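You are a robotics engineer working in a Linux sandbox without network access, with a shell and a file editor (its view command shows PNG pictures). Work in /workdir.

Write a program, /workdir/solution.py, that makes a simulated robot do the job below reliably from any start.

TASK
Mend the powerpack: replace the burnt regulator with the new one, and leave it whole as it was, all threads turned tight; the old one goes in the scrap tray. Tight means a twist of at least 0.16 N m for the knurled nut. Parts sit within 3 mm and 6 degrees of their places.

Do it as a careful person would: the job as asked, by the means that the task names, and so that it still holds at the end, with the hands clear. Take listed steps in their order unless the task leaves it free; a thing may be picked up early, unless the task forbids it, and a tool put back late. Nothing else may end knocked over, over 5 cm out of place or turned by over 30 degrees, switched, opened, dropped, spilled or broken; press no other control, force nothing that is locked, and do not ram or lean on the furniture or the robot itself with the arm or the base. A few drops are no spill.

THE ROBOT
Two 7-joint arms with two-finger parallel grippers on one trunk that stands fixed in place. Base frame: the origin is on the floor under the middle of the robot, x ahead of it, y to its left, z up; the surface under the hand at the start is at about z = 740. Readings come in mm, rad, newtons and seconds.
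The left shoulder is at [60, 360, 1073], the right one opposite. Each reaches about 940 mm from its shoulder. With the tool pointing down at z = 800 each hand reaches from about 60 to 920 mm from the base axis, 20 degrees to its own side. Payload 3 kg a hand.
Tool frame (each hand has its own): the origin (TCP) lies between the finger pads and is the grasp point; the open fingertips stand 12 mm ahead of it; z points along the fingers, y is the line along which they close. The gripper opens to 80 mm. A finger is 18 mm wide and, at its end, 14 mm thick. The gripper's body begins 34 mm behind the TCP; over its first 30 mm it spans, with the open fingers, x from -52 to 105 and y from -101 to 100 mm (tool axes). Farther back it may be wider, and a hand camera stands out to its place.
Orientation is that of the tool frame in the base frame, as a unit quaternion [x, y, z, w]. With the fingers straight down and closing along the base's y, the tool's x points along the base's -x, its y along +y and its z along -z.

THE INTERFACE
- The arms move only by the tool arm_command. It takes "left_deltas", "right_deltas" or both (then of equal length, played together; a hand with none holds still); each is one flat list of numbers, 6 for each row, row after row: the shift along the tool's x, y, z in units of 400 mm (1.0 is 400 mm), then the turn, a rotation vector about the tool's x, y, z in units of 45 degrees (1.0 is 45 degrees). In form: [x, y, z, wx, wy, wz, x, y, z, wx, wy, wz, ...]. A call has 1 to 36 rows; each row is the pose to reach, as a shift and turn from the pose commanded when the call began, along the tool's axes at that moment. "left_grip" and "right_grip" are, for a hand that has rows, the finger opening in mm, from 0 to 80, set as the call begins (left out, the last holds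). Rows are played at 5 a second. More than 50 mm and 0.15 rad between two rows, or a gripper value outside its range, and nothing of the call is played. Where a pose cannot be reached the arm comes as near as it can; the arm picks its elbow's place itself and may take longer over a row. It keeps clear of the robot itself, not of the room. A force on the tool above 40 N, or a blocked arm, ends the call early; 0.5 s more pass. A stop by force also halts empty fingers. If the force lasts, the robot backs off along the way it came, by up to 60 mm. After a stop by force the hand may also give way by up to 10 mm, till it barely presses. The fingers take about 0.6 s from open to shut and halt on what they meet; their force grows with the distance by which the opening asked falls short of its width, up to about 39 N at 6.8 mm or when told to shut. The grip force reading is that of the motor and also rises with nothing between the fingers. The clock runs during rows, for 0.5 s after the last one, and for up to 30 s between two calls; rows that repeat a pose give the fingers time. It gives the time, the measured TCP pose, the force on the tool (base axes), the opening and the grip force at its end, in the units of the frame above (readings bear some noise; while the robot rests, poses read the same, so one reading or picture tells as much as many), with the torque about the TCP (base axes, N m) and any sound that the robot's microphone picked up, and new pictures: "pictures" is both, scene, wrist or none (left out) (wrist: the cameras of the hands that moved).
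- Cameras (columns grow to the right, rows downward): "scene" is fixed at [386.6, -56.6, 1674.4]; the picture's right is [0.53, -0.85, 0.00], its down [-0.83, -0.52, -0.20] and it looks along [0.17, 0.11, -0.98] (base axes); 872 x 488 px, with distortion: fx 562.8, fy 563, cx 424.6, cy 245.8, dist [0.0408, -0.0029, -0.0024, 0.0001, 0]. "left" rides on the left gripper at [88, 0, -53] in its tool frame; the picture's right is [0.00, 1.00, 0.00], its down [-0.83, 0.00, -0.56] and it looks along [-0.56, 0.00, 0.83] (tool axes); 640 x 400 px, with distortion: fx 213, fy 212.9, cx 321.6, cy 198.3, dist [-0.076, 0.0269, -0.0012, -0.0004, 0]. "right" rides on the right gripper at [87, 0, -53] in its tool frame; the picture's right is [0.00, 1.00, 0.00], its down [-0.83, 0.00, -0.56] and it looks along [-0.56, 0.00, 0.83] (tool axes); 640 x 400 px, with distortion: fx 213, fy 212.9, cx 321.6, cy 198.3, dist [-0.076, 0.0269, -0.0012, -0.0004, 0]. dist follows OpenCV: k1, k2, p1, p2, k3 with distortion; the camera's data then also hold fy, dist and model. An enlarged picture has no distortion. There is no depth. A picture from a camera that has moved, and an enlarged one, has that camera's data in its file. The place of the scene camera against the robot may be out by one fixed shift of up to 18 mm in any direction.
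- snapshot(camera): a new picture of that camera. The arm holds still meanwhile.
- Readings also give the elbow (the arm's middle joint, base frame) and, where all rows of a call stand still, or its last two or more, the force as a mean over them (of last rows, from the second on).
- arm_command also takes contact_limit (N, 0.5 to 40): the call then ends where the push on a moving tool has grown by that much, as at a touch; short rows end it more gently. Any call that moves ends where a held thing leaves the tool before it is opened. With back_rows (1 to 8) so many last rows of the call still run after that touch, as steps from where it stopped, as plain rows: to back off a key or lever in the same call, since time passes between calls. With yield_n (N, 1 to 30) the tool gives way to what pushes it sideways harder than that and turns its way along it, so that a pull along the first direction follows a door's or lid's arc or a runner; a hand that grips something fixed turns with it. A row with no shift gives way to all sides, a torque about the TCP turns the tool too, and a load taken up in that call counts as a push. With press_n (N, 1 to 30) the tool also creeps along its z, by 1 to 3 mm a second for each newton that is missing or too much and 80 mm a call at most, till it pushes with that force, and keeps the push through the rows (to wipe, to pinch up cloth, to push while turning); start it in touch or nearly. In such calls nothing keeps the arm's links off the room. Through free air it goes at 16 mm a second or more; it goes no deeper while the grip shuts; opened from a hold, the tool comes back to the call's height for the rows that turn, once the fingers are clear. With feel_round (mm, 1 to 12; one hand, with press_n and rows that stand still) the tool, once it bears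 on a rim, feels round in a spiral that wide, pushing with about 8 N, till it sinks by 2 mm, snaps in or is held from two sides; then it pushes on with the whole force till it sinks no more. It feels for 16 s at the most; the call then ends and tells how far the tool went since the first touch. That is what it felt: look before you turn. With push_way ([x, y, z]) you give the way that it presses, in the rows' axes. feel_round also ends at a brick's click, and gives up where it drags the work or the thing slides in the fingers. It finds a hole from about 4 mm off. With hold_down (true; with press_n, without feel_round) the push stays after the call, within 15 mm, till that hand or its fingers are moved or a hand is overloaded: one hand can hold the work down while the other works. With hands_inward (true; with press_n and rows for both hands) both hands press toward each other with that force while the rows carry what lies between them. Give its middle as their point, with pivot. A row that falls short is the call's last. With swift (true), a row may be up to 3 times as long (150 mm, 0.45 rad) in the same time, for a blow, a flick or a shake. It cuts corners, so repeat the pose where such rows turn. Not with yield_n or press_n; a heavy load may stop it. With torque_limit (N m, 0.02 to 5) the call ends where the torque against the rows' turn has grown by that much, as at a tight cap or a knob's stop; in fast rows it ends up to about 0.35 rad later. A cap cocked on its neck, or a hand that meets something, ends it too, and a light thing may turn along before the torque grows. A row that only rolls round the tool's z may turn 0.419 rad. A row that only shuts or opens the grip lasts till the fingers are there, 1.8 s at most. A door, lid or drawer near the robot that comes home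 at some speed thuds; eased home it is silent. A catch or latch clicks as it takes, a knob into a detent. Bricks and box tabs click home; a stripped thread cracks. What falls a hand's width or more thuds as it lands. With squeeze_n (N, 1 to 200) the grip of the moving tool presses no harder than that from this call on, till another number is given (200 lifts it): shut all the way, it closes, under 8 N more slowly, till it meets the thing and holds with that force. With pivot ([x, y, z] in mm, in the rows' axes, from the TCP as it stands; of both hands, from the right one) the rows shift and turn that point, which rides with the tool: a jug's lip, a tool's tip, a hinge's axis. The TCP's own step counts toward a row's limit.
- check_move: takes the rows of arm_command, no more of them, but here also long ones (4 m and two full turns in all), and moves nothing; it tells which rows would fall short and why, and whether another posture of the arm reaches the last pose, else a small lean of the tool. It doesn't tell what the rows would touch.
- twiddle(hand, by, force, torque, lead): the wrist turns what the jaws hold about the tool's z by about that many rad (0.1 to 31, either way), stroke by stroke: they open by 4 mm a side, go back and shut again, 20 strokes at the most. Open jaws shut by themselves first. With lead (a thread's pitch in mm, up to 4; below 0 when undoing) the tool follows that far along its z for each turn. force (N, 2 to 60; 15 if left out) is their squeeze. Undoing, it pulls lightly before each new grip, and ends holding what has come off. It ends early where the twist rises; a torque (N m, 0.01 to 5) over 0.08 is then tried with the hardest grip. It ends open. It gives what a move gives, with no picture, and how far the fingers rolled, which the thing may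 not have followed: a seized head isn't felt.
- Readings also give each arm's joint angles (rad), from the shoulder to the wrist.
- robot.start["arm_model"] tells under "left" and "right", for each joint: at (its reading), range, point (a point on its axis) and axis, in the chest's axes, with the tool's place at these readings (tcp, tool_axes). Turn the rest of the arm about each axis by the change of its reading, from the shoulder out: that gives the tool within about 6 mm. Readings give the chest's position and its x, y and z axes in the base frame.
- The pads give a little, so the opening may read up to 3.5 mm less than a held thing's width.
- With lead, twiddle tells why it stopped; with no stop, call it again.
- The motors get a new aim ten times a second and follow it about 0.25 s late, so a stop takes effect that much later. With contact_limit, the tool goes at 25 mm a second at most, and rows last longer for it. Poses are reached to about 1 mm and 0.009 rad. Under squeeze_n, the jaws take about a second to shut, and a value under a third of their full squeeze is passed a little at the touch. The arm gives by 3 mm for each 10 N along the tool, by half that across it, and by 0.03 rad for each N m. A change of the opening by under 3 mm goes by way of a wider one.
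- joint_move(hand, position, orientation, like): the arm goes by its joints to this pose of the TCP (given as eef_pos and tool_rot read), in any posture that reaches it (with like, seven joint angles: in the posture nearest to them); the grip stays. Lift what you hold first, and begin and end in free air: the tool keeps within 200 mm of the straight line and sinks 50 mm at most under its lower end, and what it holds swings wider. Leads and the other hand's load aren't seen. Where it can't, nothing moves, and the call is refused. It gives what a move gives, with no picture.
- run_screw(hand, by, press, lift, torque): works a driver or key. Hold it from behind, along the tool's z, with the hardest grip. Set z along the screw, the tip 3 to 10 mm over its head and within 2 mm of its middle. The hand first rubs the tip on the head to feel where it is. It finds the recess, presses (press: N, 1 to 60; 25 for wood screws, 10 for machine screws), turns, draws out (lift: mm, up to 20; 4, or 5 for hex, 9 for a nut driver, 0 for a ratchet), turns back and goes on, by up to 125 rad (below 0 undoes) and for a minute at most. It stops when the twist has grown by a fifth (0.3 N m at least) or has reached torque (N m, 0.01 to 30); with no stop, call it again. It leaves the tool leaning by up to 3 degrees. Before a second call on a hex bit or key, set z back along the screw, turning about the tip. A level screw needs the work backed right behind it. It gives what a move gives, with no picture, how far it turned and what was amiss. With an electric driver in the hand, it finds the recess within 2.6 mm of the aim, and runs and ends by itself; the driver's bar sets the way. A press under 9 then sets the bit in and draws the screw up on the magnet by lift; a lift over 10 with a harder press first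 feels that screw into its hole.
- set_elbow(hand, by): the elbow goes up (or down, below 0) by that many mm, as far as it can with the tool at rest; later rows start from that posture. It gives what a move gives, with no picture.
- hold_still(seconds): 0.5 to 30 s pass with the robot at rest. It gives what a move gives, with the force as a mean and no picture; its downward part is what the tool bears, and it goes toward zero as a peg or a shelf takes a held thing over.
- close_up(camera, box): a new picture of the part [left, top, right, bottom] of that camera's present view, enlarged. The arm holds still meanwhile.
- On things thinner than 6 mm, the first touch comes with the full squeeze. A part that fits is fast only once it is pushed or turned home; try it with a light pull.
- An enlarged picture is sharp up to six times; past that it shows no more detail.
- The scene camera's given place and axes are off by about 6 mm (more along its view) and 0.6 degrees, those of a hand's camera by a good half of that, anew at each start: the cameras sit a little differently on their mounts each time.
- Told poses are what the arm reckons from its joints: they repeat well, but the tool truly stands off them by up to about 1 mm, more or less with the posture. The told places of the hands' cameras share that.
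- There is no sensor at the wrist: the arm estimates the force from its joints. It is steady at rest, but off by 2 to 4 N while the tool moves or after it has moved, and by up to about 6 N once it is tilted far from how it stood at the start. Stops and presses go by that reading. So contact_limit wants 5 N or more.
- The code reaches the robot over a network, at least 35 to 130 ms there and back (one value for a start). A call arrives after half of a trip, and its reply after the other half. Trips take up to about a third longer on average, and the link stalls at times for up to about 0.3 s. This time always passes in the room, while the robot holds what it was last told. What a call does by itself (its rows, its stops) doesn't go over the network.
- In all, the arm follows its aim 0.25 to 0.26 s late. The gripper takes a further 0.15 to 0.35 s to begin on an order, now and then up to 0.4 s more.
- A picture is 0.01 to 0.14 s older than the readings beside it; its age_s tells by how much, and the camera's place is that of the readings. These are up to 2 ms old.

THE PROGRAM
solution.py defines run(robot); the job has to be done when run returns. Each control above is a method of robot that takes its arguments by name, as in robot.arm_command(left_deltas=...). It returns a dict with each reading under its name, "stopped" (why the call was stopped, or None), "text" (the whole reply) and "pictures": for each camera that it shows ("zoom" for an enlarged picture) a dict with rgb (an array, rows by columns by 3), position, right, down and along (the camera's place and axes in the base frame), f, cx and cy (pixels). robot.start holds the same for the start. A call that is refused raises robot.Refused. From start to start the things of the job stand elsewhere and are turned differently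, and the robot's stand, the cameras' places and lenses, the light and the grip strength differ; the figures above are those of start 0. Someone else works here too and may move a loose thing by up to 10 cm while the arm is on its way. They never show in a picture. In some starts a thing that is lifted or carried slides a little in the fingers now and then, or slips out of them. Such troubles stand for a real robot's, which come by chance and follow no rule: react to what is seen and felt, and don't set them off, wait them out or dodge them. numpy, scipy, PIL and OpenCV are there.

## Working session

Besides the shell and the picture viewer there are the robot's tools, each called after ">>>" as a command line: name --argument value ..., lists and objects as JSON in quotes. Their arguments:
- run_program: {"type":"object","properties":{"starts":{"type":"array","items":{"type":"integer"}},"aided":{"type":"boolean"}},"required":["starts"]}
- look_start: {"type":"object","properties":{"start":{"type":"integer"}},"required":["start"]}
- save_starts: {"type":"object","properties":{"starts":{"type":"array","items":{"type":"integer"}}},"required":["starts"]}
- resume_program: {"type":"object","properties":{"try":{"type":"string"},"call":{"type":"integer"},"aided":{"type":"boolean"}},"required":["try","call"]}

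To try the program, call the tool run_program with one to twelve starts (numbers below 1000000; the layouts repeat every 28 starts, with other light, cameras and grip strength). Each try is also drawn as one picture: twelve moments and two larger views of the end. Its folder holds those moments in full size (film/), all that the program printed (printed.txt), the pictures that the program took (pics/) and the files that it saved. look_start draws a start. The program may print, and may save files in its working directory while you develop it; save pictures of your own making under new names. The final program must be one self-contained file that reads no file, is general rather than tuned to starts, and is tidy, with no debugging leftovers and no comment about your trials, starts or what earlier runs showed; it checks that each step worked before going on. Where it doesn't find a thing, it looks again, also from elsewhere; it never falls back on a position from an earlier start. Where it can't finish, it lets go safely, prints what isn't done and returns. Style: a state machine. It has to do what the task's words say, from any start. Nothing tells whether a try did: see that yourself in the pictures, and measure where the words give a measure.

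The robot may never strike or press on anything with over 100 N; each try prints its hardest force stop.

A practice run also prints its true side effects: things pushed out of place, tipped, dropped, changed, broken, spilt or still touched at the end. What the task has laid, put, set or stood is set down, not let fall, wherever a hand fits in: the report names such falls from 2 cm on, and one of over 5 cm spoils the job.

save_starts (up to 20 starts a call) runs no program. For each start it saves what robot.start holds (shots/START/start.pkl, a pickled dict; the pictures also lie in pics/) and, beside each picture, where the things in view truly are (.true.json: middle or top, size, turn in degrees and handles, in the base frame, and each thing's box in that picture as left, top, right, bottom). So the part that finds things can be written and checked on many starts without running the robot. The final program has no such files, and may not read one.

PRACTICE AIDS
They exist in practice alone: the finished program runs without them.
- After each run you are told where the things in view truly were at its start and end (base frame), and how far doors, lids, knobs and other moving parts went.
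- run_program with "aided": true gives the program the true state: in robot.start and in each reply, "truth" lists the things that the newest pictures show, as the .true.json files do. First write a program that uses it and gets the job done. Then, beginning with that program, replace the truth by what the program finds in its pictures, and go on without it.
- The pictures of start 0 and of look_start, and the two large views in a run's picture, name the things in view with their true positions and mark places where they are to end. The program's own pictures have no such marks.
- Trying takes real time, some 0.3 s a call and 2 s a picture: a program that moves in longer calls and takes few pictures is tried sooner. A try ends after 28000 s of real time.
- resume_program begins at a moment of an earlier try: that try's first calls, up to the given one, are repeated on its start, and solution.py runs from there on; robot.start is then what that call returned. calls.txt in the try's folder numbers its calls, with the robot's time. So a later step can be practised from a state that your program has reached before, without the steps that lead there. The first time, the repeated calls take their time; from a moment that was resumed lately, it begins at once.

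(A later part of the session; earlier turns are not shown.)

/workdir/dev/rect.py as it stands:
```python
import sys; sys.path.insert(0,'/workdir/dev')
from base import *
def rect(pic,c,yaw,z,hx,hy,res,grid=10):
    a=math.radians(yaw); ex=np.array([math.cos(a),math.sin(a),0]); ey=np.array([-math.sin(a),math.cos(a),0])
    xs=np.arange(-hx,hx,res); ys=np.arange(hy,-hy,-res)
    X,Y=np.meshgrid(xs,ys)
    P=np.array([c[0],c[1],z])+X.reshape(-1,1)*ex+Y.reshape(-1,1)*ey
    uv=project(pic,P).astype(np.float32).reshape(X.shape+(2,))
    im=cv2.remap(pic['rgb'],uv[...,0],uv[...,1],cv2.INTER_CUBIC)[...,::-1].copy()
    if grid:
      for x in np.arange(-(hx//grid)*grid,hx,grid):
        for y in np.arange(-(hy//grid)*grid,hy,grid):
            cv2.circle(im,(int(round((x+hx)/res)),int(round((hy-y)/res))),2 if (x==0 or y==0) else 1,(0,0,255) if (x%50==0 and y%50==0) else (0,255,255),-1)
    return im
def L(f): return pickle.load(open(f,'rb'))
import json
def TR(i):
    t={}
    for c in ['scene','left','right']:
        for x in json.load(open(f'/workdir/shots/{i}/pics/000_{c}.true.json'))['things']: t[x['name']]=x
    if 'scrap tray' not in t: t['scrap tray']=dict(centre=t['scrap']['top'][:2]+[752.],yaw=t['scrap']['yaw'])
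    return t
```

```bash
cd /workdir && cat dev/src/25_things.py dev/src/30_view.py
```

```text
# ---------------------------------------------------------------- the things

# Colours, as lowest and highest logs of red/green, blue/green and green, less the table's.
GREEN = (-0.12, -0.12, -1.2), (0.11, 0.12, 0.7)
BEIGE = (0.24, -0.25, -0.5), (0.46, 0.0, 0.7)
WHITE = (0.12, 0.0, -0.2), (0.42, 0.35, 0.9)
BLUE = (-0.7, 0.3, -1.2), (0.12, 1.0, 0.4)
RED = (0.8, -0.3, -2.0), (2.2, 0.4, 0.2)
BLACK = (0.12, -0.1, -2.5), (0.38, 0.3, -0.4)
GREY = (0.1, 0.0, -1.4), (0.36, 0.25, 0.6)
BROWN = (0.33, -0.15, -1.6), (0.7, 0.12, -0.2)
SOOTY = (0.25, -0.15, -1.8), (0.7, 0.2, 0.1)
YELLOW = (0.35, -1.0, -0.9), (0.75, -0.4, 0.5)
ORANGE = (0.38, -0.45, -1.1), (0.7, -0.15, 0.2)


@dataclass
class Patch:
    """A level rectangle of one colour or, with a border, a band round it of any other."""
    colour: tuple
    centre: tuple
    size: tuple
    border: float = 0.0

    def kernel(self, yaw, cell):
        reach = int((math.hypot(*self.centre[:2]) + math.hypot(*self.size) / 2 + self.border) / cell) + 1
        steps = np.arange(-reach, reach + 1) * cell
        local = carry(flat_pose(0, 0, 0, -yaw), level_grid(steps, steps))[..., :2] - self.centre[:2]
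        beyond = np.max(np.abs(local) - np.divide(self.size, 2), -1)
        cells = (beyond > 0) & (beyond <= self.border) if self.border else beyond <= 0
        return (cells / cells.sum()).astype(np.float32)


@dataclass(eq=False)
class Thing:
    """What a thing looks like, in a frame at the middle of its foot, and where it is."""
    name: str
    size: tuple
    edges: Edges
    patches: list
    blocks: list = None        # (x, y, length, width, top) of the room that it takes up
    handle: tuple = None       # (x, z) of the grasp point, and length and width there
    seat: tuple = None         # its place in the frame of the base
    entry: float = 0.0         # how far over its seat it meets what guides it
    twofold: bool = False      # its outline is the same after half a turn
    round: bool = False
    pose: np.ndarray = None
    seated: bool = False

    def __post_init__(self):
        self.blocks = self.blocks or [(0, 0, *self.size)]

    def corners(self, margin=0.0):
        length, width, height = self.size
        a, b = length / 2 + margin, width / 2 + margin
        return box_points((-a, a), (-b, b), (0, height))

    def underside(self):
        length, width, _ = self.size
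        return box_points(spaced(length / 2, 12), spaced(width / 2, 12), [0])


def make_base():
    edges = (rectangle(35.5, 0, 17.7, 79, 70.1, MORE_RED, (12, 10))
             + rectangle(-47.9, 0, 56.3, 16.1, 40, MORE_BLUE, (4, 8))
             + circle(5, 22, 41.85, 4.8, LIGHTER, 12) + circle(5, -22, 41.85, 4.8, LIGHTER, 12)
             + rectangle(0, 0, 11.6, 163.6, 87.6, DARKER, (12, 6), 8, AVERTED))
    patches = [Patch(WHITE, (-48, 0, 56), (14, 36)), Patch(YELLOW, (-48, 0, 56), (24, 66)),
               Patch(ORANGE, (36, 0, 18), (78, 70)),
               Patch(GREEN, (0, 0, 12), (0, 0), 40)]
    blocks = [(0, 0, 164, 88, 18), (-48, 0, 48, 72, 57), (5, 0, 13, 57, 42), (-14, 0, 10, 10, 72),
              (46, 0, 42, 6, 45)]
    return Thing("powerpack base", (164, 88, 72), edges, patches, blocks)


def make_cover():
    edges = (joined(rectangle(47.35 + 6 * k, 0, 65.7, 2.4, 29.8, DARKER, (1, 5), 0.4) for k in range(-3, 4))
             + rectangle(-56.05, 0, 52.7, 38.1, 30.1, MORE_BLUE, (8, 6))
             + rectangle(0, 0, 52.6, 163.55, 87.55, MORE_RED, (12, 8), 8, AVERTED))
    patches = [Patch(BEIGE, (20, 0, 53), (116, 80)), Patch(WHITE, (-56, 0, 53), (34, 26)),
               Patch(BEIGE, (-56, 30, 53), (44, 22)), Patch(BEIGE, (-56, -30, 53), (44, 22)),
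               Patch(BEIGE, (0, 0, 53), (168, 92), 12)]
    return Thing("cover", (164, 88, 66), edges, patches, [(0, 0, 164, 88, 52.7), (47, 0, 50, 40, 66)],
                 handle=(47, 66.8, 50, 40), seat=(0, 0, 12), entry=60)


def make_nut():
    edges = (circle(0, 0, 15, 11.17, DARKER, 36, AVERTED) + circle(0, 0, 15, 2.9, DARKER, 12)
             + circle(0, 0, 4.2, 11.3, DARKER, 36, FACING))
    patches = [Patch(BLACK, (0, 0, 10), (18, 18)), Patch(GREY, (0, 0, 10), (36, 36), 9)]
    return Thing("knurled nut", (23, 23, 15), edges, patches, handle=(0, 14.4, 23, 23),
                 seat=(-14, 0, 64.7), entry=7.3, round=True)


def make_sink():
    edges = (joined(rectangle(0, y, 22, 51.8, 1.9, LIGHTER, (6, 1), 0.5) for y in (-18, -12, -6.2, 6.2, 12, 18))
             + circle(18, 0, 5.1, 3.6, DARKER, 10) + circle(-18, 0, 5.1, 2.4, DARKER, 8))
    patches = [Patch(GREY, (0, 0, 13), (50, 36)), Patch(GREY, (0, 0, 13), (60, 46), 12)]
    return Thing("heat sink", (52, 38, 22), edges, patches, handle=(0, 20, 52, 38),
                 seat=(46, 0, 37), entry=8, twofold=True)


def make_regulator(name, colour, label_colour, label_tint, hole_tint, outline_tint):
    edges = (rectangle(0, 0, 16, 25.1, 26.1, label_tint, (8, 8), 2)
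             + circle(18, 0, 16, 3.55, hole_tint, 12) + circle(-18, 0, 16, 2.36, hole_tint, 10)
             + rectangle(0, 0, 16, 52, 34, outline_tint, (8, 5), 3, AVERTED))
    patches = [Patch(colour, (x, 0, 16), (12, 30)) for x in (-19, 19)]
    patches += [Patch(label_colour, (0, 0, 16), (20, 20)), Patch(colour, (0, 0, 12), (58, 40), 12)]
    return Thing(name, (52, 34, 16), edges, patches, handle=(0, 18, 52, 34),
                 seat=(46, 0, 21), entry=24, twofold=True)


def make_tray():
    edges = (rectangle(0, 0, 24, 130, 100, REDDER, (12, 10), 10, AVERTED)
             + rectangle(0, 0, 1, 126, 97, REDDER, (12, 10), 10, FACING))
    patches = [Patch(RED, (0, 0, 24), (128, 98)), Patch(RED, (0, 0, 1), (124, 94)),
               Patch(RED, (0, 0, 13), (134, 104), 15)]
    blocks = [(x, 0, 4, 100, 25) for x in (-63, 63)] + [(0, y, 130, 4, 25) for y in (-48, 48)]
    return Thing("scrap tray", (130, 100, 25), edges, patches, blocks + [(0, 0, 130, 100, 4)], twofold=True)


# ---------------------------------------------------------------- pictures

def camera_pose(picture):
    """The camera's told pose, with the picture's right, down and depth as its axes."""
    pose = np.eye(4)
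    axes = np.column_stack([picture["right"], picture["down"], picture["along"]])
    pose[:3, :3] = Rotation.from_matrix(axes).as_matrix()
    pose[:3, 3] = picture["position"]
    return pose


def lookup(image, pixels):
    """The image's values at any array of pixel places."""
    flat = pixels.reshape(-1, 2).astype(np.float32)
    grid = np.pad(flat, ((0, -len(flat) % 512), (0, 0))).reshape(-1, 512, 2)
    values = cv2.remap(image, grid, None, cv2.INTER_LINEAR, borderMode=cv2.BORDER_REPLICATE)
    values = values.reshape((-1,) + image.shape[2:])[:len(flat)]
    return values.reshape(pixels.shape[:-1] + image.shape[2:])


class Lens:
    """Maps points in a camera's axes to its pixels."""

    def __init__(self, picture):
        self.focal = np.array([picture["f"], picture.get("fy", picture["f"])], float)
        self.centre = np.array([picture["cx"], picture["cy"]], float)
        self.dist = np.array(picture.get("dist", np.zeros(5)), float)
        self.size = np.array(picture["rgb"].shape[1::-1])

    def pixels(self, points):
        """Points behind the camera or far to its side land outside the picture."""
        depth = np.maximum(points[..., 2], 1e-3)
        x, y = np.clip(points[..., 0] / depth, -3, 3), np.clip(points[..., 1] / depth, -3, 3)
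        k1, k2, p1, p2, k3 = self.dist
        r2 = x * x + y * y
        gain = 1 + r2 * (k1 + r2 * (k2 + r2 * k3))
        bent = np.stack([x * gain + 2 * p1 * x * y + p2 * (r2 + 2 * x * x),
                         y * gain + 2 * p2 * x * y + p1 * (r2 + 2 * y * y)], -1)
        return np.where(points[..., 2:] > 5, bent * self.focal + self.centre, -1e3)


@dataclass
class Fit:
    """A pose that was matched to a picture."""
    pose: np.ndarray
    matched: int
    shown: int

    @property
    def share(self):
        return self.matched / max(self.shown, 1)


class View:
    """One picture with its camera's pose, and a mask of what the hand leaves in sight."""

    def __init__(self, picture, pose, tool=None):
        self.lens = Lens(picture)
        self.pose, self.tool = pose, tool
        self.rgb = cv2.GaussianBlur(picture["rgb"].astype(np.float32), (0, 0), 0.7)
        self.open = np.zeros(self.rgb.shape[:2], np.uint8)
        self.open[2:-2, 2:-2] = 1

    def pixels(self, points):
        return self.lens.pixels(carry(inverse(self.pose), points))

    def in_sight(self, pixels):
        column, row = np.moveaxis(np.clip(pixels, 0, self.lens.size - 1).round().astype(int), -1, 0)
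        return self.open[row, column] > 0

    def hide(self, points):
        """Mask the outline of a convex body."""
        outline = cv2.convexHull(self.pixels(points).round().astype(np.int32))
        cv2.fillConvexPoly(self.open, outline, 0)

    @cached_property
    def colours(self):
        """Each pixel's colour against the table's, which cancels the light and the camera's cast."""
        red, green, blue = np.moveaxis(np.log(self.rgb + 8), -1, 0)
        colours = np.dstack([red - green, blue - green, green])
        greenish = (red + blue - 2 * green < -0.27) & (red - green < -0.05) & (blue - green < 0.05)
        return colours - np.median(colours[greenish] if greenish.any() else colours.reshape(-1, 3), 0)

    def likeness(self, colour, points, unseen=0.0):
        """How far each point shows the colour, from 0 to 1."""
        pixels = self.pixels(points)
        shows = lookup(cv2.inRange(self.colours, *colour), pixels) / np.float32(255)
        return np.where(self.in_sight(pixels), shows, np.float32(unseen))

    def find_edges(self, edges, pose, reach):
        """Seek each edge within reach (mm) of where the pose puts it.

        Gives the edges that should show, the picture's normal to each, its
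        pixels per mm, the pixel where it was found, and whether it was.
        """
        at, along, out, _, _ = vars(edges.moved(pose)).values()
        towards = self.pose[:3, 3] - at
        distance = np.linalg.norm(towards, axis=1)
        facing = np.sum(out * towards, 1) / distance
        pixel = self.pixels(at)
        tangent = self.pixels(at + 0.2 * along) - pixel
        tangent /= np.linalg.norm(tangent, axis=1, keepdims=True) + 1e-9
        normal = tangent[:, ::-1] * (1, -1)
        scale = np.sum((self.pixels(at + 0.2 * out) - pixel) * normal, 1) / 0.2
        normal *= np.sign(scale)[:, None]
        shown = np.flatnonzero(self.in_sight(pixel) & (np.abs(scale) > 0.05)
                               & ((edges.shows == ALWAYS) | (edges.shows * facing > 0.05)))
        pixel, tangent, normal = pixel[shown], tangent[shown], normal[shown]
        scale = np.abs(scale[shown])
        if not len(shown):
            return shown, normal, scale, pixel, np.zeros(0, bool)
        limit = np.maximum(reach * scale, 1.5)
        count = int(2 * limit.max()) + 4
        steps = np.arange(-count, count + 1) * 0.5
        probe = pixel[:, None] + steps[None, :, None] * normal[:, None]
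        colours = sum(lookup(self.rgb, probe + side * tangent[:, None]) for side in (-1.2, 0, 1.2)) / 3
        profile = np.einsum("nsc,nc->ns", colours, edges.tint[shown])
        drop = (profile[:, :-4] - profile[:, 4:]) / (colours.mean((1, 2))[:, None] + 30)
        steps = steps[2:-2]
        middle = drop[:, 1:-1]
        peak = (middle >= drop[:, :-2]) & (middle > drop[:, 2:]) & (np.abs(steps[1:-1]) <= limit[:, None])
        nearness = 1 - 0.5 * (steps[1:-1] / limit[:, None]) ** 2
        best = np.argmax(np.where(peak, middle * nearness, -1), 1) + 1
        rows = np.arange(len(shown))
        before, top, after = (drop[rows, best + k] for k in (-1, 0, 1))
        fraction = np.clip(0.5 * (before - after) / np.minimum(before - 2 * top + after, -1e-6), -1, 1)
        found = pixel + (steps[best] + 0.5 * fraction)[:, None] * normal
        return shown, normal, scale, found, peak[rows, best - 1] & (top > 0.025)

    def fit(self, edges, start, slack, reaches=(2.5, 2.0, 1.5, 1.0, 0.7, 0.5), prior=None):
        """Match edges to the picture; slack is how far each of the six freedoms may stray."""
        pose, prior = start, start if prior is None else prior
        nudges = np.array([0.05] * 3 + [0.001] * 3)
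        nudged = [make_pose(step[:3], step[3:]) for step in np.diag(nudges)]
        for reach in reaches:
            shown, normal, scale, found, good = self.find_edges(edges, pose, reach)
            if good.sum() < 8:
                return Fit(pose, 0, len(shown))
            at, normal, scale, found = edges.at[shown[good]], normal[good], scale[good], found[good]
            here = self.pixels(carry(pose, at))
            miss = np.sum((found - here) * normal, 1)
            slope = np.column_stack([np.sum((self.pixels(carry(pose @ nudge, at)) - here) * normal, 1)
                                     for nudge in nudged]) / nudges
            noise = np.maximum(0.3 * reach * scale, 0.5)
            pull = 1 / np.square(slack)
            step = np.zeros(6)
            for _ in range(4):
                weight = 1 / noise ** 2 / (1 + ((miss - slope @ step) / noise) ** 2) ** 2
                step = np.linalg.solve(slope.T @ (slope * weight[:, None]) + np.diag(pull),
                                       slope.T @ (miss * weight) + pull * offset(pose, prior))
            pose = pose @ make_pose(step[:3], step[3:])
        matched = np.abs(miss - slope @ step) < np.maximum(0.3 * scale, 0.7)
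        return Fit(pose, int(matched.sum()), len(shown))

    def contrast(self, edges, poses, step):
        """For each pose, how well the picture's contrasts agree with the edges."""
        seen_from = np.array([inverse(self.pose) @ pose for pose in poses])
        towards = inverse(seen_from[len(poses) // 2])[:3, 3] - edges.at
        shown = (edges.shows == ALWAYS) | (edges.shows * np.sum(edges.out * towards, 1) > 0)
        colours, sight = [], True
        for side in (-step, step):
            points = (edges.at + side * edges.out)[shown]
            pixels = self.lens.pixels(points @ seen_from[:, :3, :3].transpose(0, 2, 1)
                                      + seen_from[:, None, :3, 3])
            colours.append(lookup(self.rgb, pixels))
            sight = sight & self.in_sight(pixels)
        inner, outer = colours
        drop = np.einsum("pnc,nc->pn", inner - outer, edges.tint[shown]) / ((inner + outer).mean(2) / 2 + 30)
        return np.sum(np.clip(drop, -0.15, 0.25) * sight, 1)

    def best_fit(self, edges, starts, slack, prior=None, step=1.0, tries=3):
        """The best match among fits from the most promising of many start poses."""
        order = np.argsort(-self.contrast(edges, starts, step))[:tries]
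        fits = [self.fit(edges, starts[k], slack, prior=prior) for k in order]
        return max(fits, key=lambda fit: fit.matched)
```

```bash
cd /workdir && cat dev/src/35_find.py dev/src/40_arm.py
```

```text
# ---------------------------------------------------------------- finding things

# How far a thing that stands on something level may stray in a fit, freedom by freedom.
STANDING = (5, 5, 0.3, 0.003, 0.003, 0.1)


class Table:
    """The table top; its frame has x along it and y towards the wall behind it."""

    def __init__(self, pose, half):
        self.pose, self.half = pose, np.array(half, float)

    @staticmethod
    def find(views):
        """The rectangle round the largest green area in these views, or None."""
        cell = 4
        grid = level_grid(np.arange(-200, 1400, cell), np.arange(-1100, 1100, cell)) + UP * TABLE_Z
        green = np.max([view.likeness(GREEN, grid) for view in views], 0) > 0.5
        green = cv2.morphologyEx(green.astype(np.uint8), cv2.MORPH_OPEN, np.ones((5, 5)))
        count, labels, sizes, _ = cv2.connectedComponentsWithStats(green)
        if count < 2 or sizes[1:, cv2.CC_STAT_AREA].max() * cell ** 2 < 1e5:
            return None
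        top = grid[labels == 1 + np.argmax(sizes[1:, cv2.CC_STAT_AREA])][:, :2]
        middle, (length, width), angle = cv2.minAreaRect(top.astype(np.float32))
        if length < width:
            length, width, angle = width, length, angle + 90
        pose = flat_pose(*middle, TABLE_Z, angle * DEG)
        if pose[:2, 1] @ middle < 0:
            pose = spun(pose, math.pi)
        table = Table(pose, (length / 2, width / 2))
        for view in views:
            table.refine(view)
        return table

    def refine(self, view):
        """Match the edge along the wall, where this view shows it from near enough."""
        a, b = self.half
        edge = line((20 - a, b, 0), (a - 20, b, 0), (0, 1, 0), GREENER, 120)
        fit = view.fit(edge, self.pose, (0.01, 4, 0.01, 1e-5, 1e-5, 0.005), reaches=(10, 6, 4, 3))
        if fit.matched >= 25:
            self.pose = fit.pose

    def local(self, points):
        return carry(inverse(self.pose), points)

    def to_wall(self, points):
        return self.half[1] + 2 - self.local(points)[..., 1]

    def to_rim(self, points):
        return np.min(self.half - np.abs(self.local(points)[..., :2]), -1)

    def grid(self, cell, margin=0.0):
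        xs, ys = (np.arange(-half - margin, half + margin, cell) for half in self.half)
        return carry(self.pose, level_grid(xs, ys))


def sightings(view, thing, table, count=3):
    """Rough poses, each with its score, where the view's colours suggest the thing; best first."""
    cell = 3
    grid = table.grid(cell, 30)
    foot = thing.seat[2] if thing.seated else 0
    layers = [view.likeness(patch.colour, grid + UP * (foot + patch.centre[2]), 0.25)
              for patch in thing.patches]
    yaws = [0] if thing.round else np.arange(0, 180 if thing.twofold else 360, 7.5) * DEG
    scores = np.ones((len(yaws),) + grid.shape[:2], np.float32)
    for score, yaw in zip(scores, yaws):
        for patch, layer in zip(thing.patches, layers):
            share = cv2.filter2D(layer, -1, patch.kernel(yaw, cell))
            score *= 1 - share if patch.border else share
    best, found = scores.max(0), []
    for _ in range(count):
        cell_at = np.unravel_index(np.argmax(best), best.shape)
        if best[cell_at] < 0.1:
            break
        yaw = yaw_of(table.pose) + yaws[np.argmax(scores[(slice(None), *cell_at)])]
        found.append((float(best[cell_at]), flat_pose(*grid[cell_at][:2], TABLE_Z + foot, yaw)))
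        best[np.linalg.norm(grid - grid[cell_at], axis=2) < thing.size[1]] = 0
    return found


def match(view, thing, guess, doubt, slack=STANDING, either_way=False):
    """The fit of a thing whose outline lies within doubt (mm) of where the guess puts it."""
    turns = [0] if thing.round else spaced(doubt, 1.6) / (thing.size[0] / 2)
    shifts = box_points(spaced(doubt, 1.6), spaced(doubt, 1.6), [0])
    if thing.round:
        slack = (*slack[:5], 1e-4)
    fits = []
    for way in (0, math.pi) if either_way and thing.twofold else (0,):
        turned = [guess @ flat_pose(0, 0, 0, way + turn) for turn in turns]
        starts = [shifted(pose, guess[:3, :3] @ shift) for pose in turned for shift in shifts]
        fits.append(view.best_fit(thing.edges, starts, slack))
    return max(fits, key=lambda fit: fit.matched)


# ---------------------------------------------------------------- the arms

ROW_UNITS = np.array([400.0] * 3 + [math.pi / 4] * 3)
MOUNT = make_pose((86.65, 0, -52.8), Rotation.from_matrix(
    [[0, -0.8269, -0.5624], [1, 0, 0], [0, -0.5624, 0.8269]]).as_rotvec())
WRIST_BACK, WRIST_ASIDE = 207.0, 88.0
WRIST_EASY, WRIST_LIMIT = 670.0, 706.0


def finger_edges(gap):
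    """The edges of the dark finger pads, in the tool's frame."""
    edges = []
    for side in (-1, 1):
        def at(x, y, z):
            return x, side * (gap / 2 + y), z
        edges += [line(at(8.75, 2, 9.68), at(8.75, 7.5, 9.83), (0, 0, 1), DARKER, 5),
                  line(at(8.75, 9.46, 7), at(8.75, 9.46, -4), (0, side, 0), DARKER, 8),
                  line(at(6, 8.05, -5.78), at(-7, 8.05, -5.78), (0, side, 0), DARKER, 7),
                  line(at(-8.75, 1.5, -5.32), at(-8.75, 6.2, -5.44), (-1, 0, 0), DARKER, 5)]
    return joined(edges)


def hand_bodies(gap):
    """The convex parts of the hand that its own camera sees."""
    bodies = [box_points((-35, 35), (-101, 101), (-34, -45))]
    for side in (-1, 1):
        pad = box_points((-10, 10), side * (gap / 2 + np.array([-0.5, 15.5])), (-7, 11.5))
        root = box_points((-13, 13), side * (gap / 2 + np.array([8, 32])), [-36])
        bodies += [pad, np.vstack([pad[np.abs(pad[:, 1]) > gap / 2 + 5], root])]
    return bodies


@lru_cache
def hand_points(gap):
    """Points all over the hand's outside, in the tool's frame."""
    points = [box_points((-30, -15, 0, 15, 30), spaced(84, 12), [-34]),
              box_points((-15, 0, 15), (-101, -92, 92, 101), (-34, -75)),
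              box_points(np.linspace(45, 105, 6), spaced(21, 12), [-41]),
              box_points((-52, -41), (-20, 0, 20), [-45]), box_points([105], (-21, 21), [-75])]
    points += [[55 * heading(k * 30 * DEG) + UP * z for k in range(12)] for z in (-120, -260)]
    for outward, z in ((0, 12), (5, 12), (10, 12), (14.5, 12), (16.5, -6), (22, -20), (27, -34)):
        points.append(box_points(spaced(9, 6), (-gap / 2 - outward, gap / 2 + outward), [z]))
    return np.vstack(points)


def path(start, end, step, turn=0.14, spin=None):
    """Even poses from start (left out) to end; spin is the turn about the vertical on the way."""
    spin = wrap(yaw_of(end) - yaw_of(start)) if spin is None else spin
    shift, lean = end[:3, 3] - start[:3, 3], offset(start, spun(end, -spin))[3:]
    count = max(1, math.ceil(np.linalg.norm(shift) / step),
                math.ceil((abs(spin) + np.linalg.norm(lean)) / turn))
    return [shifted(spun(start @ make_pose(turn=lean * part), spin * part), shift * part)
            for part in np.arange(1, count + 1) / count]


class Arm:
    """One arm with its gripper and camera."""

    def __init__(self, robot, hand):
        self.robot, self.hand, self.reading = robot, hand, robot.start
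        model = robot.start["arm_model"][hand]
        self.shoulder = np.add(robot.start["chest position"], model["point"][0])
        self.rolls = np.sort(np.multiply(model["range"][6], np.sign(model["axis"][6][2])))
        self.aim = self.pose        # where the tool settles under the present command
        self.settled = 1            # free moves that this estimate rests on
        self.mount = MOUNT
        self.load = None            # the thing in the fingers
        self.held = None            # its pose in the tool's frame
        self.parked = False

    @property
    def pose(self):
        turn = Rotation.from_quat(self.reading[self.hand + "_tool_rot"]).as_rotvec()
        return make_pose(self.reading[self.hand + "_eef_pos"], turn)

    @property
    def gap(self):
        return self.reading[self.hand + "_finger_gap"]

    # ------------------------------------------------------------ reach

    def posture(self, tools):
        """For one tool pose or many: the wrist's distance from the shoulder, and its roll."""
        x, y, z = np.einsum("...ij,...i->j...", tools[..., :3, :3], self.shoulder - tools[..., :3, 3])
        middle = self.rolls.mean()
        return np.hypot(np.hypot(x, y) - WRIST_ASIDE, z + WRIST_BACK), middle + wrap(np.arctan2(y, x) - middle)

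    def strain(self, tools):
        """A cost that grows towards the limits of the arm, and is infinite beyond them."""
        reach, roll = self.posture(tools)
        spare = np.minimum(roll - self.rolls[0], self.rolls[1] - roll)
        cost = (np.maximum(reach - WRIST_EASY, 0) / 10) ** 2 + 0.4 * np.abs(roll) + 8 * np.maximum(0.7 - spare, 0)
        return np.where((reach < WRIST_LIMIT) & (spare > 0.25), cost, np.inf)

    def spin_between(self, start, end):
        """The turn about the vertical from one tool pose to another that the wrist can make."""
        roll = self.posture(end)[1] - self.posture(start)[1]
        return roll + wrap(yaw_of(end) - yaw_of(start) - roll)

    def points(self):
        """The hand and what it holds, in the tool's frame."""
        points = hand_points(round(self.gap))
        if self.load:
            points = np.vstack([points, carry(self.held, self.load.corners())])
        return points

    # ------------------------------------------------------------ moves

    def play(self, poses, grip=None, free=True, **options):
        """Pass through these poses; False if the arm stopped short. Free: nothing is touched."""
        if grip is not None:
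            options[self.hand + "_grip"] = float(grip)
        while poses:
            rows = np.array([offset(self.aim, pose) for pose in poses[:36]])
            count = 1 + np.argmax(np.append(np.linalg.norm(rows[:-1, 3:], axis=1) > 2.7, True))
            options[self.hand + "_deltas"] = (rows[:count] / ROW_UNITS).ravel().tolist()
            self.reading = self.robot.arm_command(**options)
            options.pop(self.hand + "_grip", None)
            self.aim, poses = poses[count - 1], poses[count:]
            miss = offset(self.aim, self.pose)
            short = np.linalg.norm(miss[:3]) > 8 or np.linalg.norm(miss[3:]) > 0.1
            if self.reading["stopped"] or short or "press_n" in options:
                self.aim, self.settled = self.pose, 0
                return not self.reading["stopped"] and (not short or "press_n" in options)
            if free:
                self.settled = min(self.settled + 1, 4)
                self.aim = self.aim @ make_pose(miss[:3] / self.settled, miss[3:] / self.settled)
        return True

    def move(self, goal, step=40.0, **options):
        return self.play(path(self.aim, goal, step), **options)

    def rise(self, by, step=15.0, **options):
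        return self.move(shifted(self.aim, UP * by), step, **options)

    def set_fingers(self, gap, **options):
        self.play([self.aim], grip=gap, free=False, **options)

    def roll(self, angle, turn=0.4, **options):
        """Turn the tool about its own z; a positive angle tightens."""
        count = math.ceil(abs(angle) / turn)
        return self.play([self.aim @ flat_pose(0, 0, 0, angle * (k + 1) / count) for k in range(count)],
                         **options)

    # ------------------------------------------------------------ the camera

    def calibrate(self, picture):
        """Learn from the fingers in a picture how the camera truly sits; False if they don't match."""
        edges = finger_edges(self.gap).moved(inverse(MOUNT))
        starts = [make_pose(shift) for shift in box_points(spaced(8, 1.6), spaced(8, 1.6), spaced(16, 2))]
        fit = View(picture, np.eye(4)).best_fit(edges, starts, (2.5, 2.5, 4, 0.0035, 0.0035, 0.0035),
                                                prior=np.eye(4), step=1.5)
        if fit.share > 0.6:
            self.mount = MOUNT @ inverse(fit.pose)
        return fit.share > 0.6

    def view(self, picture):
        tool = camera_pose(picture) @ inverse(MOUNT)
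        view = View(picture, tool @ self.mount, tool)
        for body in hand_bodies(self.gap):
            view.hide(carry(tool, body))
        return view

    def snapshot(self):
        return self.view(self.robot.snapshot(camera=self.hand)["pictures"][self.hand])

    def zoom(self, points):
        """An enlarged picture of these points, or None where they lie outside the camera's field."""
        lens = Lens(self.robot.start["pictures"][self.hand])
        pixels = lens.pixels(carry(inverse(self.pose @ self.mount), points))
        pixels = pixels[pixels[:, 0] > -1e3]
        if not len(pixels):
            return None
        low, high = np.clip(pixels.min(0), 0, lens.size), np.clip(pixels.max(0), 0, lens.size)
        if np.min(high - low) < 8:
            return None
        half = np.max(np.append((high - low) / lens.size, 1 / 6)) * lens.size / 2
        middle = np.clip((low + high) / 2, half, lens.size - half)
        box = np.r_[middle - half, middle + half].round().astype(int).tolist()
        return self.robot.close_up(camera=self.hand, box=box)["pictures"]["zoom"]
```

```bash
cd /workdir && cat dev/src/50_plan.py dev/plan_test.py
```

```text
# ---------------------------------------------------------------- planning

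RELAY_COST = 12.0       # what it is worth to spare laying a thing down on its way
NUT_OPENING = 32        # narrow enough for the fingers to pass the cover's vent
LONGEST_SHIFT = 42.0    # how far the pack may be moved to make room for the hand


@dataclass
class Grasp:
    arm: Arm
    hold: np.ndarray    # the tool's pose in the thing's frame
    span: float         # how wide the thing is between the fingers
    cost: float
    square: bool        # true enough for work on the pack

    @property
    def opening(self):
        return min(round(self.span + 9), 80)


@dataclass
class Plan:
    grasp: Grasp = None
    goal: np.ndarray = None
    cost: float = math.inf
    relay: bool = False


def room(points, things):
    """How far the nearest of the points keeps off these things; points lie along the last but one axis."""
    least = np.full(points.shape[:-2], np.inf)
    for thing in things:
        x, y, z = np.moveaxis(carry(inverse(thing.pose), points)[..., None], -2, 0)
        at_x, at_y, length, width, top = np.transpose(thing.blocks)
        gaps = np.maximum(np.maximum(np.abs(x - at_x) - length / 2, np.abs(y - at_y) - width / 2), z - top)
        least = np.minimum(least, gaps.min((-1, -2)))
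    return least


def poses_at(places, turns):
    """Each of the turns at each of the places."""
    poses = np.tile(np.array(turns), (len(places), 1, 1, 1))
    poses[..., :3, 3] = places[:, None]
    return poses.reshape(-1, 4, 4)


def carry_all(poses, points):
    return points @ poses[:, :3, :3].transpose(0, 2, 1) + poses[:, None, :3, 3]


class Scene:
    """What is known of the table and its things, and how the arms can get at them."""

    def __init__(self, arms):
        self.arms, self.table = arms, None
        self.base, self.cover, self.nut = make_base(), make_cover(), make_nut()
        self.sink, self.tray = make_sink(), make_tray()
        self.old = make_regulator("burnt regulator", BROWN, SOOTY, LIGHTER, DARKER, DARKER)
        self.new = make_regulator("new regulator", BLUE, WHITE, MORE_RED, -MORE_BLUE, BLUER)
        self.things = [self.base, self.old, self.new, self.sink, self.cover, self.nut, self.tray]
        for thing in (self.old, self.sink, self.cover, self.nut):
            thing.seated = True

    def seat_of(self, thing):
        return self.base.pose @ make_pose(thing.seat)

    def anchor(self):
        """The part that shows where the pack stands."""
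        return self.cover if self.cover.seated else self.base

    def note(self, thing, pose):
        """Keep where a thing is; the pack takes its seated parts along."""
        if thing is self.anchor():
            self.base.pose = levelled(pose, TABLE_Z)
            for part in self.things:
                if part.seated:
                    part.pose = self.seat_of(part)
        thing.pose = pose

    def others(self, thing):
        return [other for other in self.things if other is not thing and other.pose is not None]

    def tightness(self, tool, opening, thing):
        """A cost that grows as the hand nears the wall or other things, and is infinite if it would touch."""
        points = carry(tool, hand_points(opening))
        wall = self.table.to_wall(points).min()
        if wall < 4:
            return math.inf
        gap = min(room(points, self.others(thing)), points[:, 2].min() - TABLE_Z)
        return math.inf if gap < 1.5 else (max(18 - wall, 0) / 3) ** 2 + max(6 - gap, 0)

    def effort(self, arm, tool, opening, thing):
        strain = float(arm.strain(tool))
        return strain if strain == math.inf else strain + self.tightness(tool, opening, thing)

    def grasps(self, thing):
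        """Ways to hold a thing from above: turned, skewed to its sides or leaning."""
        x, z, length, width = thing.handle
        own = replace(thing, pose=np.eye(4))
        found = []
        for turn, lean in product(range(0, 360, 15), (0, -10, 10, -20, 20, -30, 30)):
            sine, cosine = abs(math.sin(turn * DEG)), abs(math.cos(turn * DEG))
            dip = 9 * math.sin(abs(lean) * DEG) - 12 * (1 - math.cos(lean * DEG))
            hold = tool_down((x, 0, z + dip), turn * DEG) @ make_pose(turn=(0, lean * DEG, 0))
            if thing.round:
                span, cost, square = width, 0, lean == 0
            else:
                skew = abs((turn + 45) % 90 - 45)
                span, square = length * sine + width * cosine, skew == 0 and abs(lean) <= 10
                cost = skew + 4 * sine + (turn != 0) * length / 50
                if skew > 30 or room(carry(hold, hand_points(round(span + 9))), [own]) < 1.5:
                    continue
            found += [Grasp(arm, hold, span, cost + 0.4 * abs(lean), square) for arm in self.arms]
        return found

    def table_spots(self, thing):
        """Poses on the table for a thing, with costs that keep it handy and out of the way."""
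        places = self.table.grid(16).reshape(-1, 3)
        yaws = yaw_of(thing.pose) + np.arange(0, 360, 15) * DEG
        poses = poses_at(places, [flat_pose(0, 0, 0, yaw) for yaw in yaws])
        length, width, height = thing.size
        points = carry_all(poses, box_points(spaced(length / 2, 30), spaced(width / 2, 30), [0]))
        rim = self.table.to_rim(points).min(1)
        costs = np.where(rim > 25, (np.maximum(70 - rim, 0) / 20) ** 2, np.inf)
        costs += (np.maximum(125 - self.table.to_wall(poses[:, :3, 3]), 0) / 20) ** 2
        costs += np.linalg.norm(poses[:, :2, 3] - thing.pose[:2, 3], axis=1) / 100
        for other in self.others(thing):
            if not other.seated:
                gap = room(points, [replace(other, blocks=[(0, 0, *other.size)])])
                wanted = 85 if (height > 50) != (other.size[2] > 50) else 50
                costs += np.where(gap > 18, (np.maximum(wanted - gap, 0) / 15) ** 2, np.inf)
        return poses[np.isfinite(costs)], costs[np.isfinite(costs)]

    def tray_spots(self, thing):
        """Poses in the tray, level or tipped towards a shoulder so that a hand reaches further."""
        places = carry(self.tray.pose, box_points(spaced(36, 9), spaced(21, 7), [4]))
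        poses, costs = [], []
        for arm, lean in [(self.arms[0], 0), *product(self.arms, (8, 16, 24))]:
            axis = np.cross(UP, arm.shoulder - self.tray.pose[:3, 3])
            tipped = make_pose(turn=axis / np.linalg.norm(axis) * lean * DEG)
            some = poses_at(places, [tipped @ spun(self.tray.pose, turn * DEG) for turn in range(0, 360, 15)])
            corners = carry(inverse(self.tray.pose), carry_all(some, thing.corners()))
            some[:, 2, 3] += 4 - corners[..., 2].min(1)
            spare = np.min((62, 47) - np.abs(corners[..., :2]), (1, 2))
            poses.append(some[spare > 7])
            costs.append(0.15 * lean + (np.maximum(28 - spare[spare > 7], 0) / 10) ** 2)
        return np.vstack(poses), np.concatenate(costs)

    def seat_spots(self, thing):
        turns = range(0, 360, 15) if thing.round else [0]
        return np.array([spun(self.seat_of(thing), turn * DEG) for turn in turns]), np.zeros(len(turns))

    def cheapest(self, thing, grasps, goals, costs):
        """The best pair of a grasp and a goal."""
        best = Plan()
        for grasp in sorted(grasps, key=lambda grasp: grasp.cost):
            if grasp.cost + costs.min(initial=np.inf) >= best.cost:
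                break
            tools = goals @ grasp.hold
            totals = grasp.cost + costs + grasp.arm.strain(tools)
            for k in np.argsort(totals)[:400]:
                if totals[k] >= best.cost:
                    break
                total = totals[k] + self.tightness(tools[k], grasp.opening, thing)
                if total < best.cost:
                    best = Plan(grasp, goals[k], total)
        return best

    def plan(self, thing, spots, suits=lambda grasp: True):
        """How to bring a thing to one of the spots by a grasp that suits, or else to a handier place."""
        grasps = self.grasps(thing)
        starts = [replace(grasp, cost=grasp.cost + 3 * grasp.arm.parked
                          + self.effort(grasp.arm, thing.pose @ grasp.hold, grasp.opening, thing))
                  for grasp in grasps if grasp.square or not thing.seated]
        direct = self.cheapest(thing, filter(suits, starts), *spots)
        if direct.cost < RELAY_COST:
            return direct
        stops, costs = self.table_spots(thing)
        onward = np.full(len(stops), np.inf)
        for grasp in grasps:
            if grasp.square and suits(grasp):
                rest = self.cheapest(thing, [grasp], *spots).cost
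                onward = np.minimum(onward, rest + grasp.arm.strain(stops @ grasp.hold))
        relay = replace(self.cheapest(thing, starts, stops, costs + onward + RELAY_COST), relay=True)
        best = min(direct, relay, key=lambda plan: plan.cost)
        if best.grasp is None:
            raise Setback(f"no hand can move the {thing.name} from where it lies")
        return best

    def strokes(self):
        """The arm for the nut, and the first and last heading of an undoing stroke."""
        place = carry(self.seat_of(self.nut), (0, 0, self.nut.handle[1]))
        least, best = math.inf, None
        for arm in self.arms:
            x, y, _ = arm.shoulder - place
            yaws = math.atan2(y, x) + np.arange(*arm.rolls, 5 * DEG)
            costs = [self.effort(arm, tool_down(place, yaw), NUT_OPENING, self.nut) for yaw in yaws]
            for first, steps in product(range(len(yaws)), range(4, 32)):
                cost = max(costs[first:first + steps + 1]) + 200 / steps + 2 * arm.parked
                if first + steps < len(yaws) and cost < least:
                    least, best = cost, (arm, yaws[first], yaws[first + steps])
        if best is None:
            raise Setback("no hand can turn the nut where the pack stands")
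        return best

    def shift_for_room(self, spent):
        """The small shift of the pack that lets a hand in beside the wall, or None if none is needed."""
        grasps = [grasp for grasp in self.grasps(self.old) if grasp.cost < 2]
        loose = [thing for thing in self.others(self.base) if not thing.seated]
        outline = carry(self.base.pose, self.base.underside())

        def cost(shift):
            tools = [shifted(self.seat_of(self.old), shift) @ grasp.hold for grasp in grasps]
            walls = [self.table.to_wall(carry(tool, hand_points(grasps[0].opening))).min() for tool in tools]
            return min(grasp.arm.strain(tool) + (max(18 - wall, 0) / 3) ** 2
                       for grasp, tool, wall in zip(grasps, tools, walls))

        if cost(np.zeros(3)) < 12:
            return None
        away = yaw_of(self.table.pose) - math.pi / 2
        shifts = [heading(away + turn * DEG) * length
                  for turn in range(-60, 61, 10) for length in np.arange(6, LONGEST_SHIFT + 1, 2)]
        shifts = [shift for shift in shifts
                  if np.linalg.norm(shift + spent) <= LONGEST_SHIFT + 0.1 and room(outline + shift, loose) > 8]
        return min(shifts, key=lambda shift: cost(shift) + 0.2 * np.linalg.norm(shift), default=None)

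    def lookouts(self):
        """Tool poses high over the table from which to seek things, each with its arm."""
        found = []
        for arm in sorted(self.arms, key=lambda arm: arm.parked):
            for along in (0, 0.55, -0.55):
                place = carry(self.table.pose, (along * self.table.half[0], -80, 240))
                x, y, _ = arm.shoulder - place
                place += heading(math.atan2(y, x)) * max(math.hypot(x, y) - 720, 0)
                found.append((arm, tool_down(place, math.atan2(y, x))))
        return found
import sys; sys.path.insert(0,'/workdir/dev')
from rect import L,TR
from sol import *
import time
M=L('/workdir/dev/mounts.pkl')
class R: pass
def setup(i):
    r=R(); r.start=s=L(f'/workdir/shots/{i}/start.pkl'); arms=[Arm(r,h) for h in('left','right')]
    for a in arms: a.mount=M[i,a.hand]
    sc=Scene(arms); sc.table=Table.find([a.view(s['pictures'][a.hand]) for a in arms]); t=TR(i)
    for th,n,z in((sc.cover,'powerpack cover',752),(sc.new,'new regulator',740),(sc.tray,'scrap tray',740)): sc.note(th,flat_pose(*t[n]['centre'][:2],z,t[n]['yaw']*DEG))
    return sc
def use(sc,arm):
    for a in sc.arms: a.parked=a is not arm
def desc(sc,p,th):
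    h=p.grasp.hold; a=p.grasp.arm; w=lambda T:sc.table.to_wall(carry(T@h,hand_points(p.grasp.opening))).min()
    return '%s%s%d%s%s:%.0f%s%s'%('~' if p.relay else '',a.hand[0],round(yaw_of(h)/DEG),'p%d'%round(tilt_of(h)/DEG) if tilt_of(h)>.01 else '','t%d'%round(tilt_of(p.goal)/DEG) if tilt_of(p.goal)>.01 else '',p.cost,
      '[w%.0f]'%min(w(th.pose),w(p.goal)) if min(w(th.pose),w(p.goal))<15 else '', '[r%.0f]'%max(a.posture(T@h)[0] for T in(th.pose,p.goal)) if max(a.posture(T@h)[0] for T in(th.pose,p.goal))>690 else '')
def draw(sc,i,extra):
    img=np.full((300,320,3),255,np.uint8); c=sc.table.pose[:2,3]
    f=lambda p:(np.c_[160-(np.array(p)[...,1].ravel()-c[1])/2.4,150-(np.array(p)[...,0].ravel()-c[0])/2.4]*16).astype(np.int32)
    box=lambda T,l,w:carry(T,np.array([[1,1,0],[1,-1,0],[-1,-1,0],[-1,1,0]])*[l/2,w/2,0])
    cv2.polylines(img,[f(box(sc.table.pose,*sc.table.half*2))],True,(0,160,0),1,cv2.LINE_AA,4)
    for th,T,col in extra:
        cv2.polylines(img,[f(box(T,*th.size[:2]))],True,col,1,cv2.LINE_AA,4); cv2.line(img,tuple(f(T[:3,3])[0]),tuple(f(carry(T,(th.size[0]/2,0,0)))[0]),col,1,cv2.LINE_AA,4)
    cv2.putText(img,str(i),(4,20),0,0.7,(0,0,0),2); return img
def rehearse(sc,i):
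    o=str(i); t0=time.time(); ex=[(sc.tray,sc.tray.pose,(0,0,255)),(sc.new,sc.new.pose,(255,0,0))]
    sh=sc.shift_for_room(np.zeros(3))
    if sh is not None:
        a,lo,hi=sc.strokes(); o+=' shift %.0f(%s)'%(np.linalg.norm(sh),a.hand[0]); sc.note(sc.cover,shifted(sc.cover.pose,sh))
    ex.append((sc.base,sc.base.pose,(0,0,0)))
    a,lo,hi=sc.strokes(); use(sc,a); o+=' nut %s %.0f'%(a.hand[0],(hi-lo)/DEG); na=a
    sq=lambda g:g.square
    for th,spots,suits,seat,col in((sc.nut,sc.table_spots,lambda g:g.arm is na and g.square,False,(0,0,0)),(sc.cover,sc.table_spots,sq,False,(0,120,180)),(sc.sink,sc.table_spots,sq,False,(130,130,130)),(sc.old,sc.tray_spots,lambda g:True,False,(0,40,100)),
        (sc.new,sc.seat_spots,sq,True,(255,0,0)),(sc.sink,sc.seat_spots,sq,True,0),(sc.cover,sc.seat_spots,sq,True,0),(sc.nut,sc.seat_spots,lambda g:g.arm is na and g.square,True,0)):
        o+=' | '+th.name.split()[0][:4]
        for _ in range(3):
            try: p=sc.plan(th,spots(th),suits)
            except Setback as e: o+=' FAIL'; return o,ex
            o+=' '+desc(sc,p,th); use(sc,p.grasp.arm); th.seated=seat and not p.relay; th.pose=levelled(p.goal,p.goal[2,3])
            if not th.seated: ex.append((th,th.pose,col))
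            if not p.relay: break
    return o+' %.0fs'%(time.time()-t0),ex
if __name__=='__main__':
    ims=[]
    for i in ([int(a) for a in sys.argv[1:]] or range(28)):
        sc=setup(i); o,ex=rehearse(sc,i); print(o,flush=True); ims.append(draw(sc,i,ex))
    while len(ims)%7: ims.append(ims[0]*0)
    cv2.imwrite('/workdir/view/m.png',np.vstack([np.hstack(ims[k:k+7]) for k in range(0,len(ims),7)]))
```

```bash
cd /workdir && time python3 dev/plan_test.py 2>&1 | cut -c1-260; ls runs | tail -30; ls view | head -50
```

```text
0 nut r 85 | knur r-30:13 | cove l0:13 | heat l0:3 | burn l0:0 | new l180:2 | heat l0:0 | cove l0:1 | knur r-15:14 5s
1 nut l 115 | knur l-45:9 | cove l0:3 | heat l0:2 | burn l0:1 | new l0:1 | heat l0:0 | cove l0:1 | knur l-45:7 1s
2 nut r 155 | knur r-15:9 | cove r0:4 | heat r0:3 | burn l0t24:9 | new l180:2 | heat l180:2 | cove r0:3 | knur r-15:7 2s
3 nut r 155 | knur r-30:9 | cove r0:14 | heat r0:2 | burn r0:0 | new r0:0 | heat r0:0 | cove r0:0 | knur r-30:7 2s
4 shift 24(r) nut l 155 | knur l-120:9 | cove l180:8 | heat l180:5 | burn l180:4 | new ~l0:14 r0:4 | heat r0:1 | cove l180:6 | knur l-120:7 2s
5 nut r 155 | knur r0:9 | cove r0:19 | heat r0:2 | burn l0t24:11 | new r0p10:11 | heat r0:0 | cove r0:0 | knur r-15:7 2s
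6 nut l 155 | knur l-105:9 | cove r0:9 | heat r0:3 | burn l180t24:10 | new r0:6[w14] | heat r0:1 | cove r0:1 | knur l-105:10 2s
7 nut l 155 | knur l-90:9 | cove l180:18 | heat l180:5 | burn l180:2 | new ~l90p20:41[w11] l180:2 | heat l180:2 | cove l180:2 | knur l-105:7 2s
8 shift 40(l) nut l 135 | knur l-90:9 | cove l-90:9 | heat l-90:15 | burn l180:11[w9] | new l0:12[w9] | heat l-90:8 | cove l-90:6 | knur l-105:7 2s
9 nut r 155 | knur r30:9 | cove r0:6 | heat r0:4 | burn r0:0 | new r0:1 | heat r0:0 | cove r0:0 | knur r30:7 2s
10 nut l 155 | knur l-135:9 | cove r0p10:25 | heat r0:5 | burn l180t8:8 | new r0:4 | heat r0:1 | cove r0p10:6 | knur l-135:10 2s
11 nut l 155 | knur l-75:9 | cove l0:4 | heat r0:5 | burn l180t24:10 | new ~l-90p10:30 ~l-90:19 ~l-90:19 | heat r0:3 | cove r0:1 | knur l-75:10 2s
12 nut l 155 | knur l-60:9 | cove l0:3 | heat l0:5 | burn l0t8:3 | new l0p10:12 | heat l0:1 | cove l0:1 | knur l-60:7 2s
13 nut l 155 | knur l-120:9 | cove l180:25 | heat l180:4 | burn l180:2 | new l180:2 | heat l180:1 | cove l180:2 | knur l-135:7 2s
14 nut l 155 | knur l-135:9 | cove l180:15 | heat l180:7 | burn l180:2 | new ~l-90:21 ~l-90:20 ~l-90:20 | heat l180:1 | cove l180:2 | knur l-150:7 3s
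15 nut r 155 | knur r0:9 | cove r0:7 | heat r0:2 | burn l0t8:8 | new l0:3 | heat r0:3 | cove r0:1 | knur r0:7 2s
16 shift 26(r) nut r 95 | knur r-30:9 | cove r0:6 | heat r0:4 | burn l0p10:21[r705] | new r180:9 | heat r0:0 | cove r0:1 | knur r-30:7 1s
17 nut l 155 | knur l-45:9 | cove l0:10 | heat l0:5 | burn l0t8:3 | new ~l90:19 l0:1 | heat l0:1 | cove l0:1 | knur l-45:7 2s
18 nut r 100 | knur r-30:9 | cove r-90:18 | heat r0:6[w13] | burn r0:4[w13] | new ~r180:21 r0:3[w13] | heat r0:3[w13] | cove r-90:6 | knur r-30:7 2s
19 nut l 155 | knur l-105:9 | cove l180:9 | heat l180:6 | burn l180t8:4 | new ~r180:23 ~r180:20 ~r180:20 | heat l180:5 | cove l180:2 | knur l-105:7 2s
20 shift 42(l) nut l 155 | knur l-105:9 | cove l-90:18 | heat l-90:10 | burn l180:14[w8] | new l180:25[w8] | heat l-90:8 | cove l-90:7 | knur l-105:7 3s
21 nut r 155 | knur r-15:9 | cove r0:11 | heat r0:2 | burn l0t8:7 | new l0:2 | heat l0:1 | cove r0:4 | knur r0:7 3s
22 nut l 155 | knur l-120:9 | cove l-90:28 | heat l180:5 | burn l180:2 | new r0:4 | heat l180:5 | cove l-90:6 | knur l-120:7 3s
23 nut l 155 | knur l-60:9 | cove l0:8 | heat l0:4 | burn l0t8:3 | new ~r-90:22 r0:1 | heat l0:4 | cove l0:1 | knur l-60:7 2s
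24 nut l 100 | knur l-75:9 | cove l-90:13 | heat l0:11[w10] | burn l0:9[w10] | new l180:9[w10] | heat l0:8[w10] | cove l-90:6 | knur l-75:8 2s
25 nut l 155 | knur l-105:9 | cove l180:25 | heat l180:5 | burn l180:2 | new ~l-90p10:26 l180:2 | heat l180:2 | cove l180:2 | knur l-105:7 3s
26 nut r 155 | knur r-75:9 | cove r0:12 | heat r0:4 | burn ~r0:38 l0p10t24:20[r696] | new r0p10:9 | heat r0:1 | cove r0:1 | knur r-75:7 3s
Traceback (most recent call last):
  File "/workdir/dev/plan_test.py", line 48, in <module>
    sc=setup(i); o,ex=rehearse(sc,i); print(o,flush=True); ims.append(draw(sc,i,ex))
                      ~~~~~~~~^^^^^^
  File "/workdir/dev/plan_test.py", line 33, in rehearse
    a,lo,hi=sc.strokes(); use(sc,a); o+=' nut %s %.0f'%(a.hand[0],(hi-lo)/DEG); na=a
            ~~~~~~~~~~^^
  File "/workdir/dev/sol.py", line 968, in strokes
    raise Setback("no hand can turn the nut where the pack stands")
sol.Setback: no hand can turn the nut where the pack stands
003_start1
004_start1
005_start1
006_start1
007_start1
008_start1
009_start1
010_start1
011_start1
012_start1
013_start1
014_start1
015_start11
015_start12
015_start17
015_start2
015_start23
015_start6
016_start11
016_start12
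016_start17
016_start19
016_start2
016_start23
016_start26
016_start6
m.png
m2.png
sc0.png
sc18.png
sc27.png
sc9.png
real	1m4.557s
user	1m3.700s
sys	0m0.973s
```

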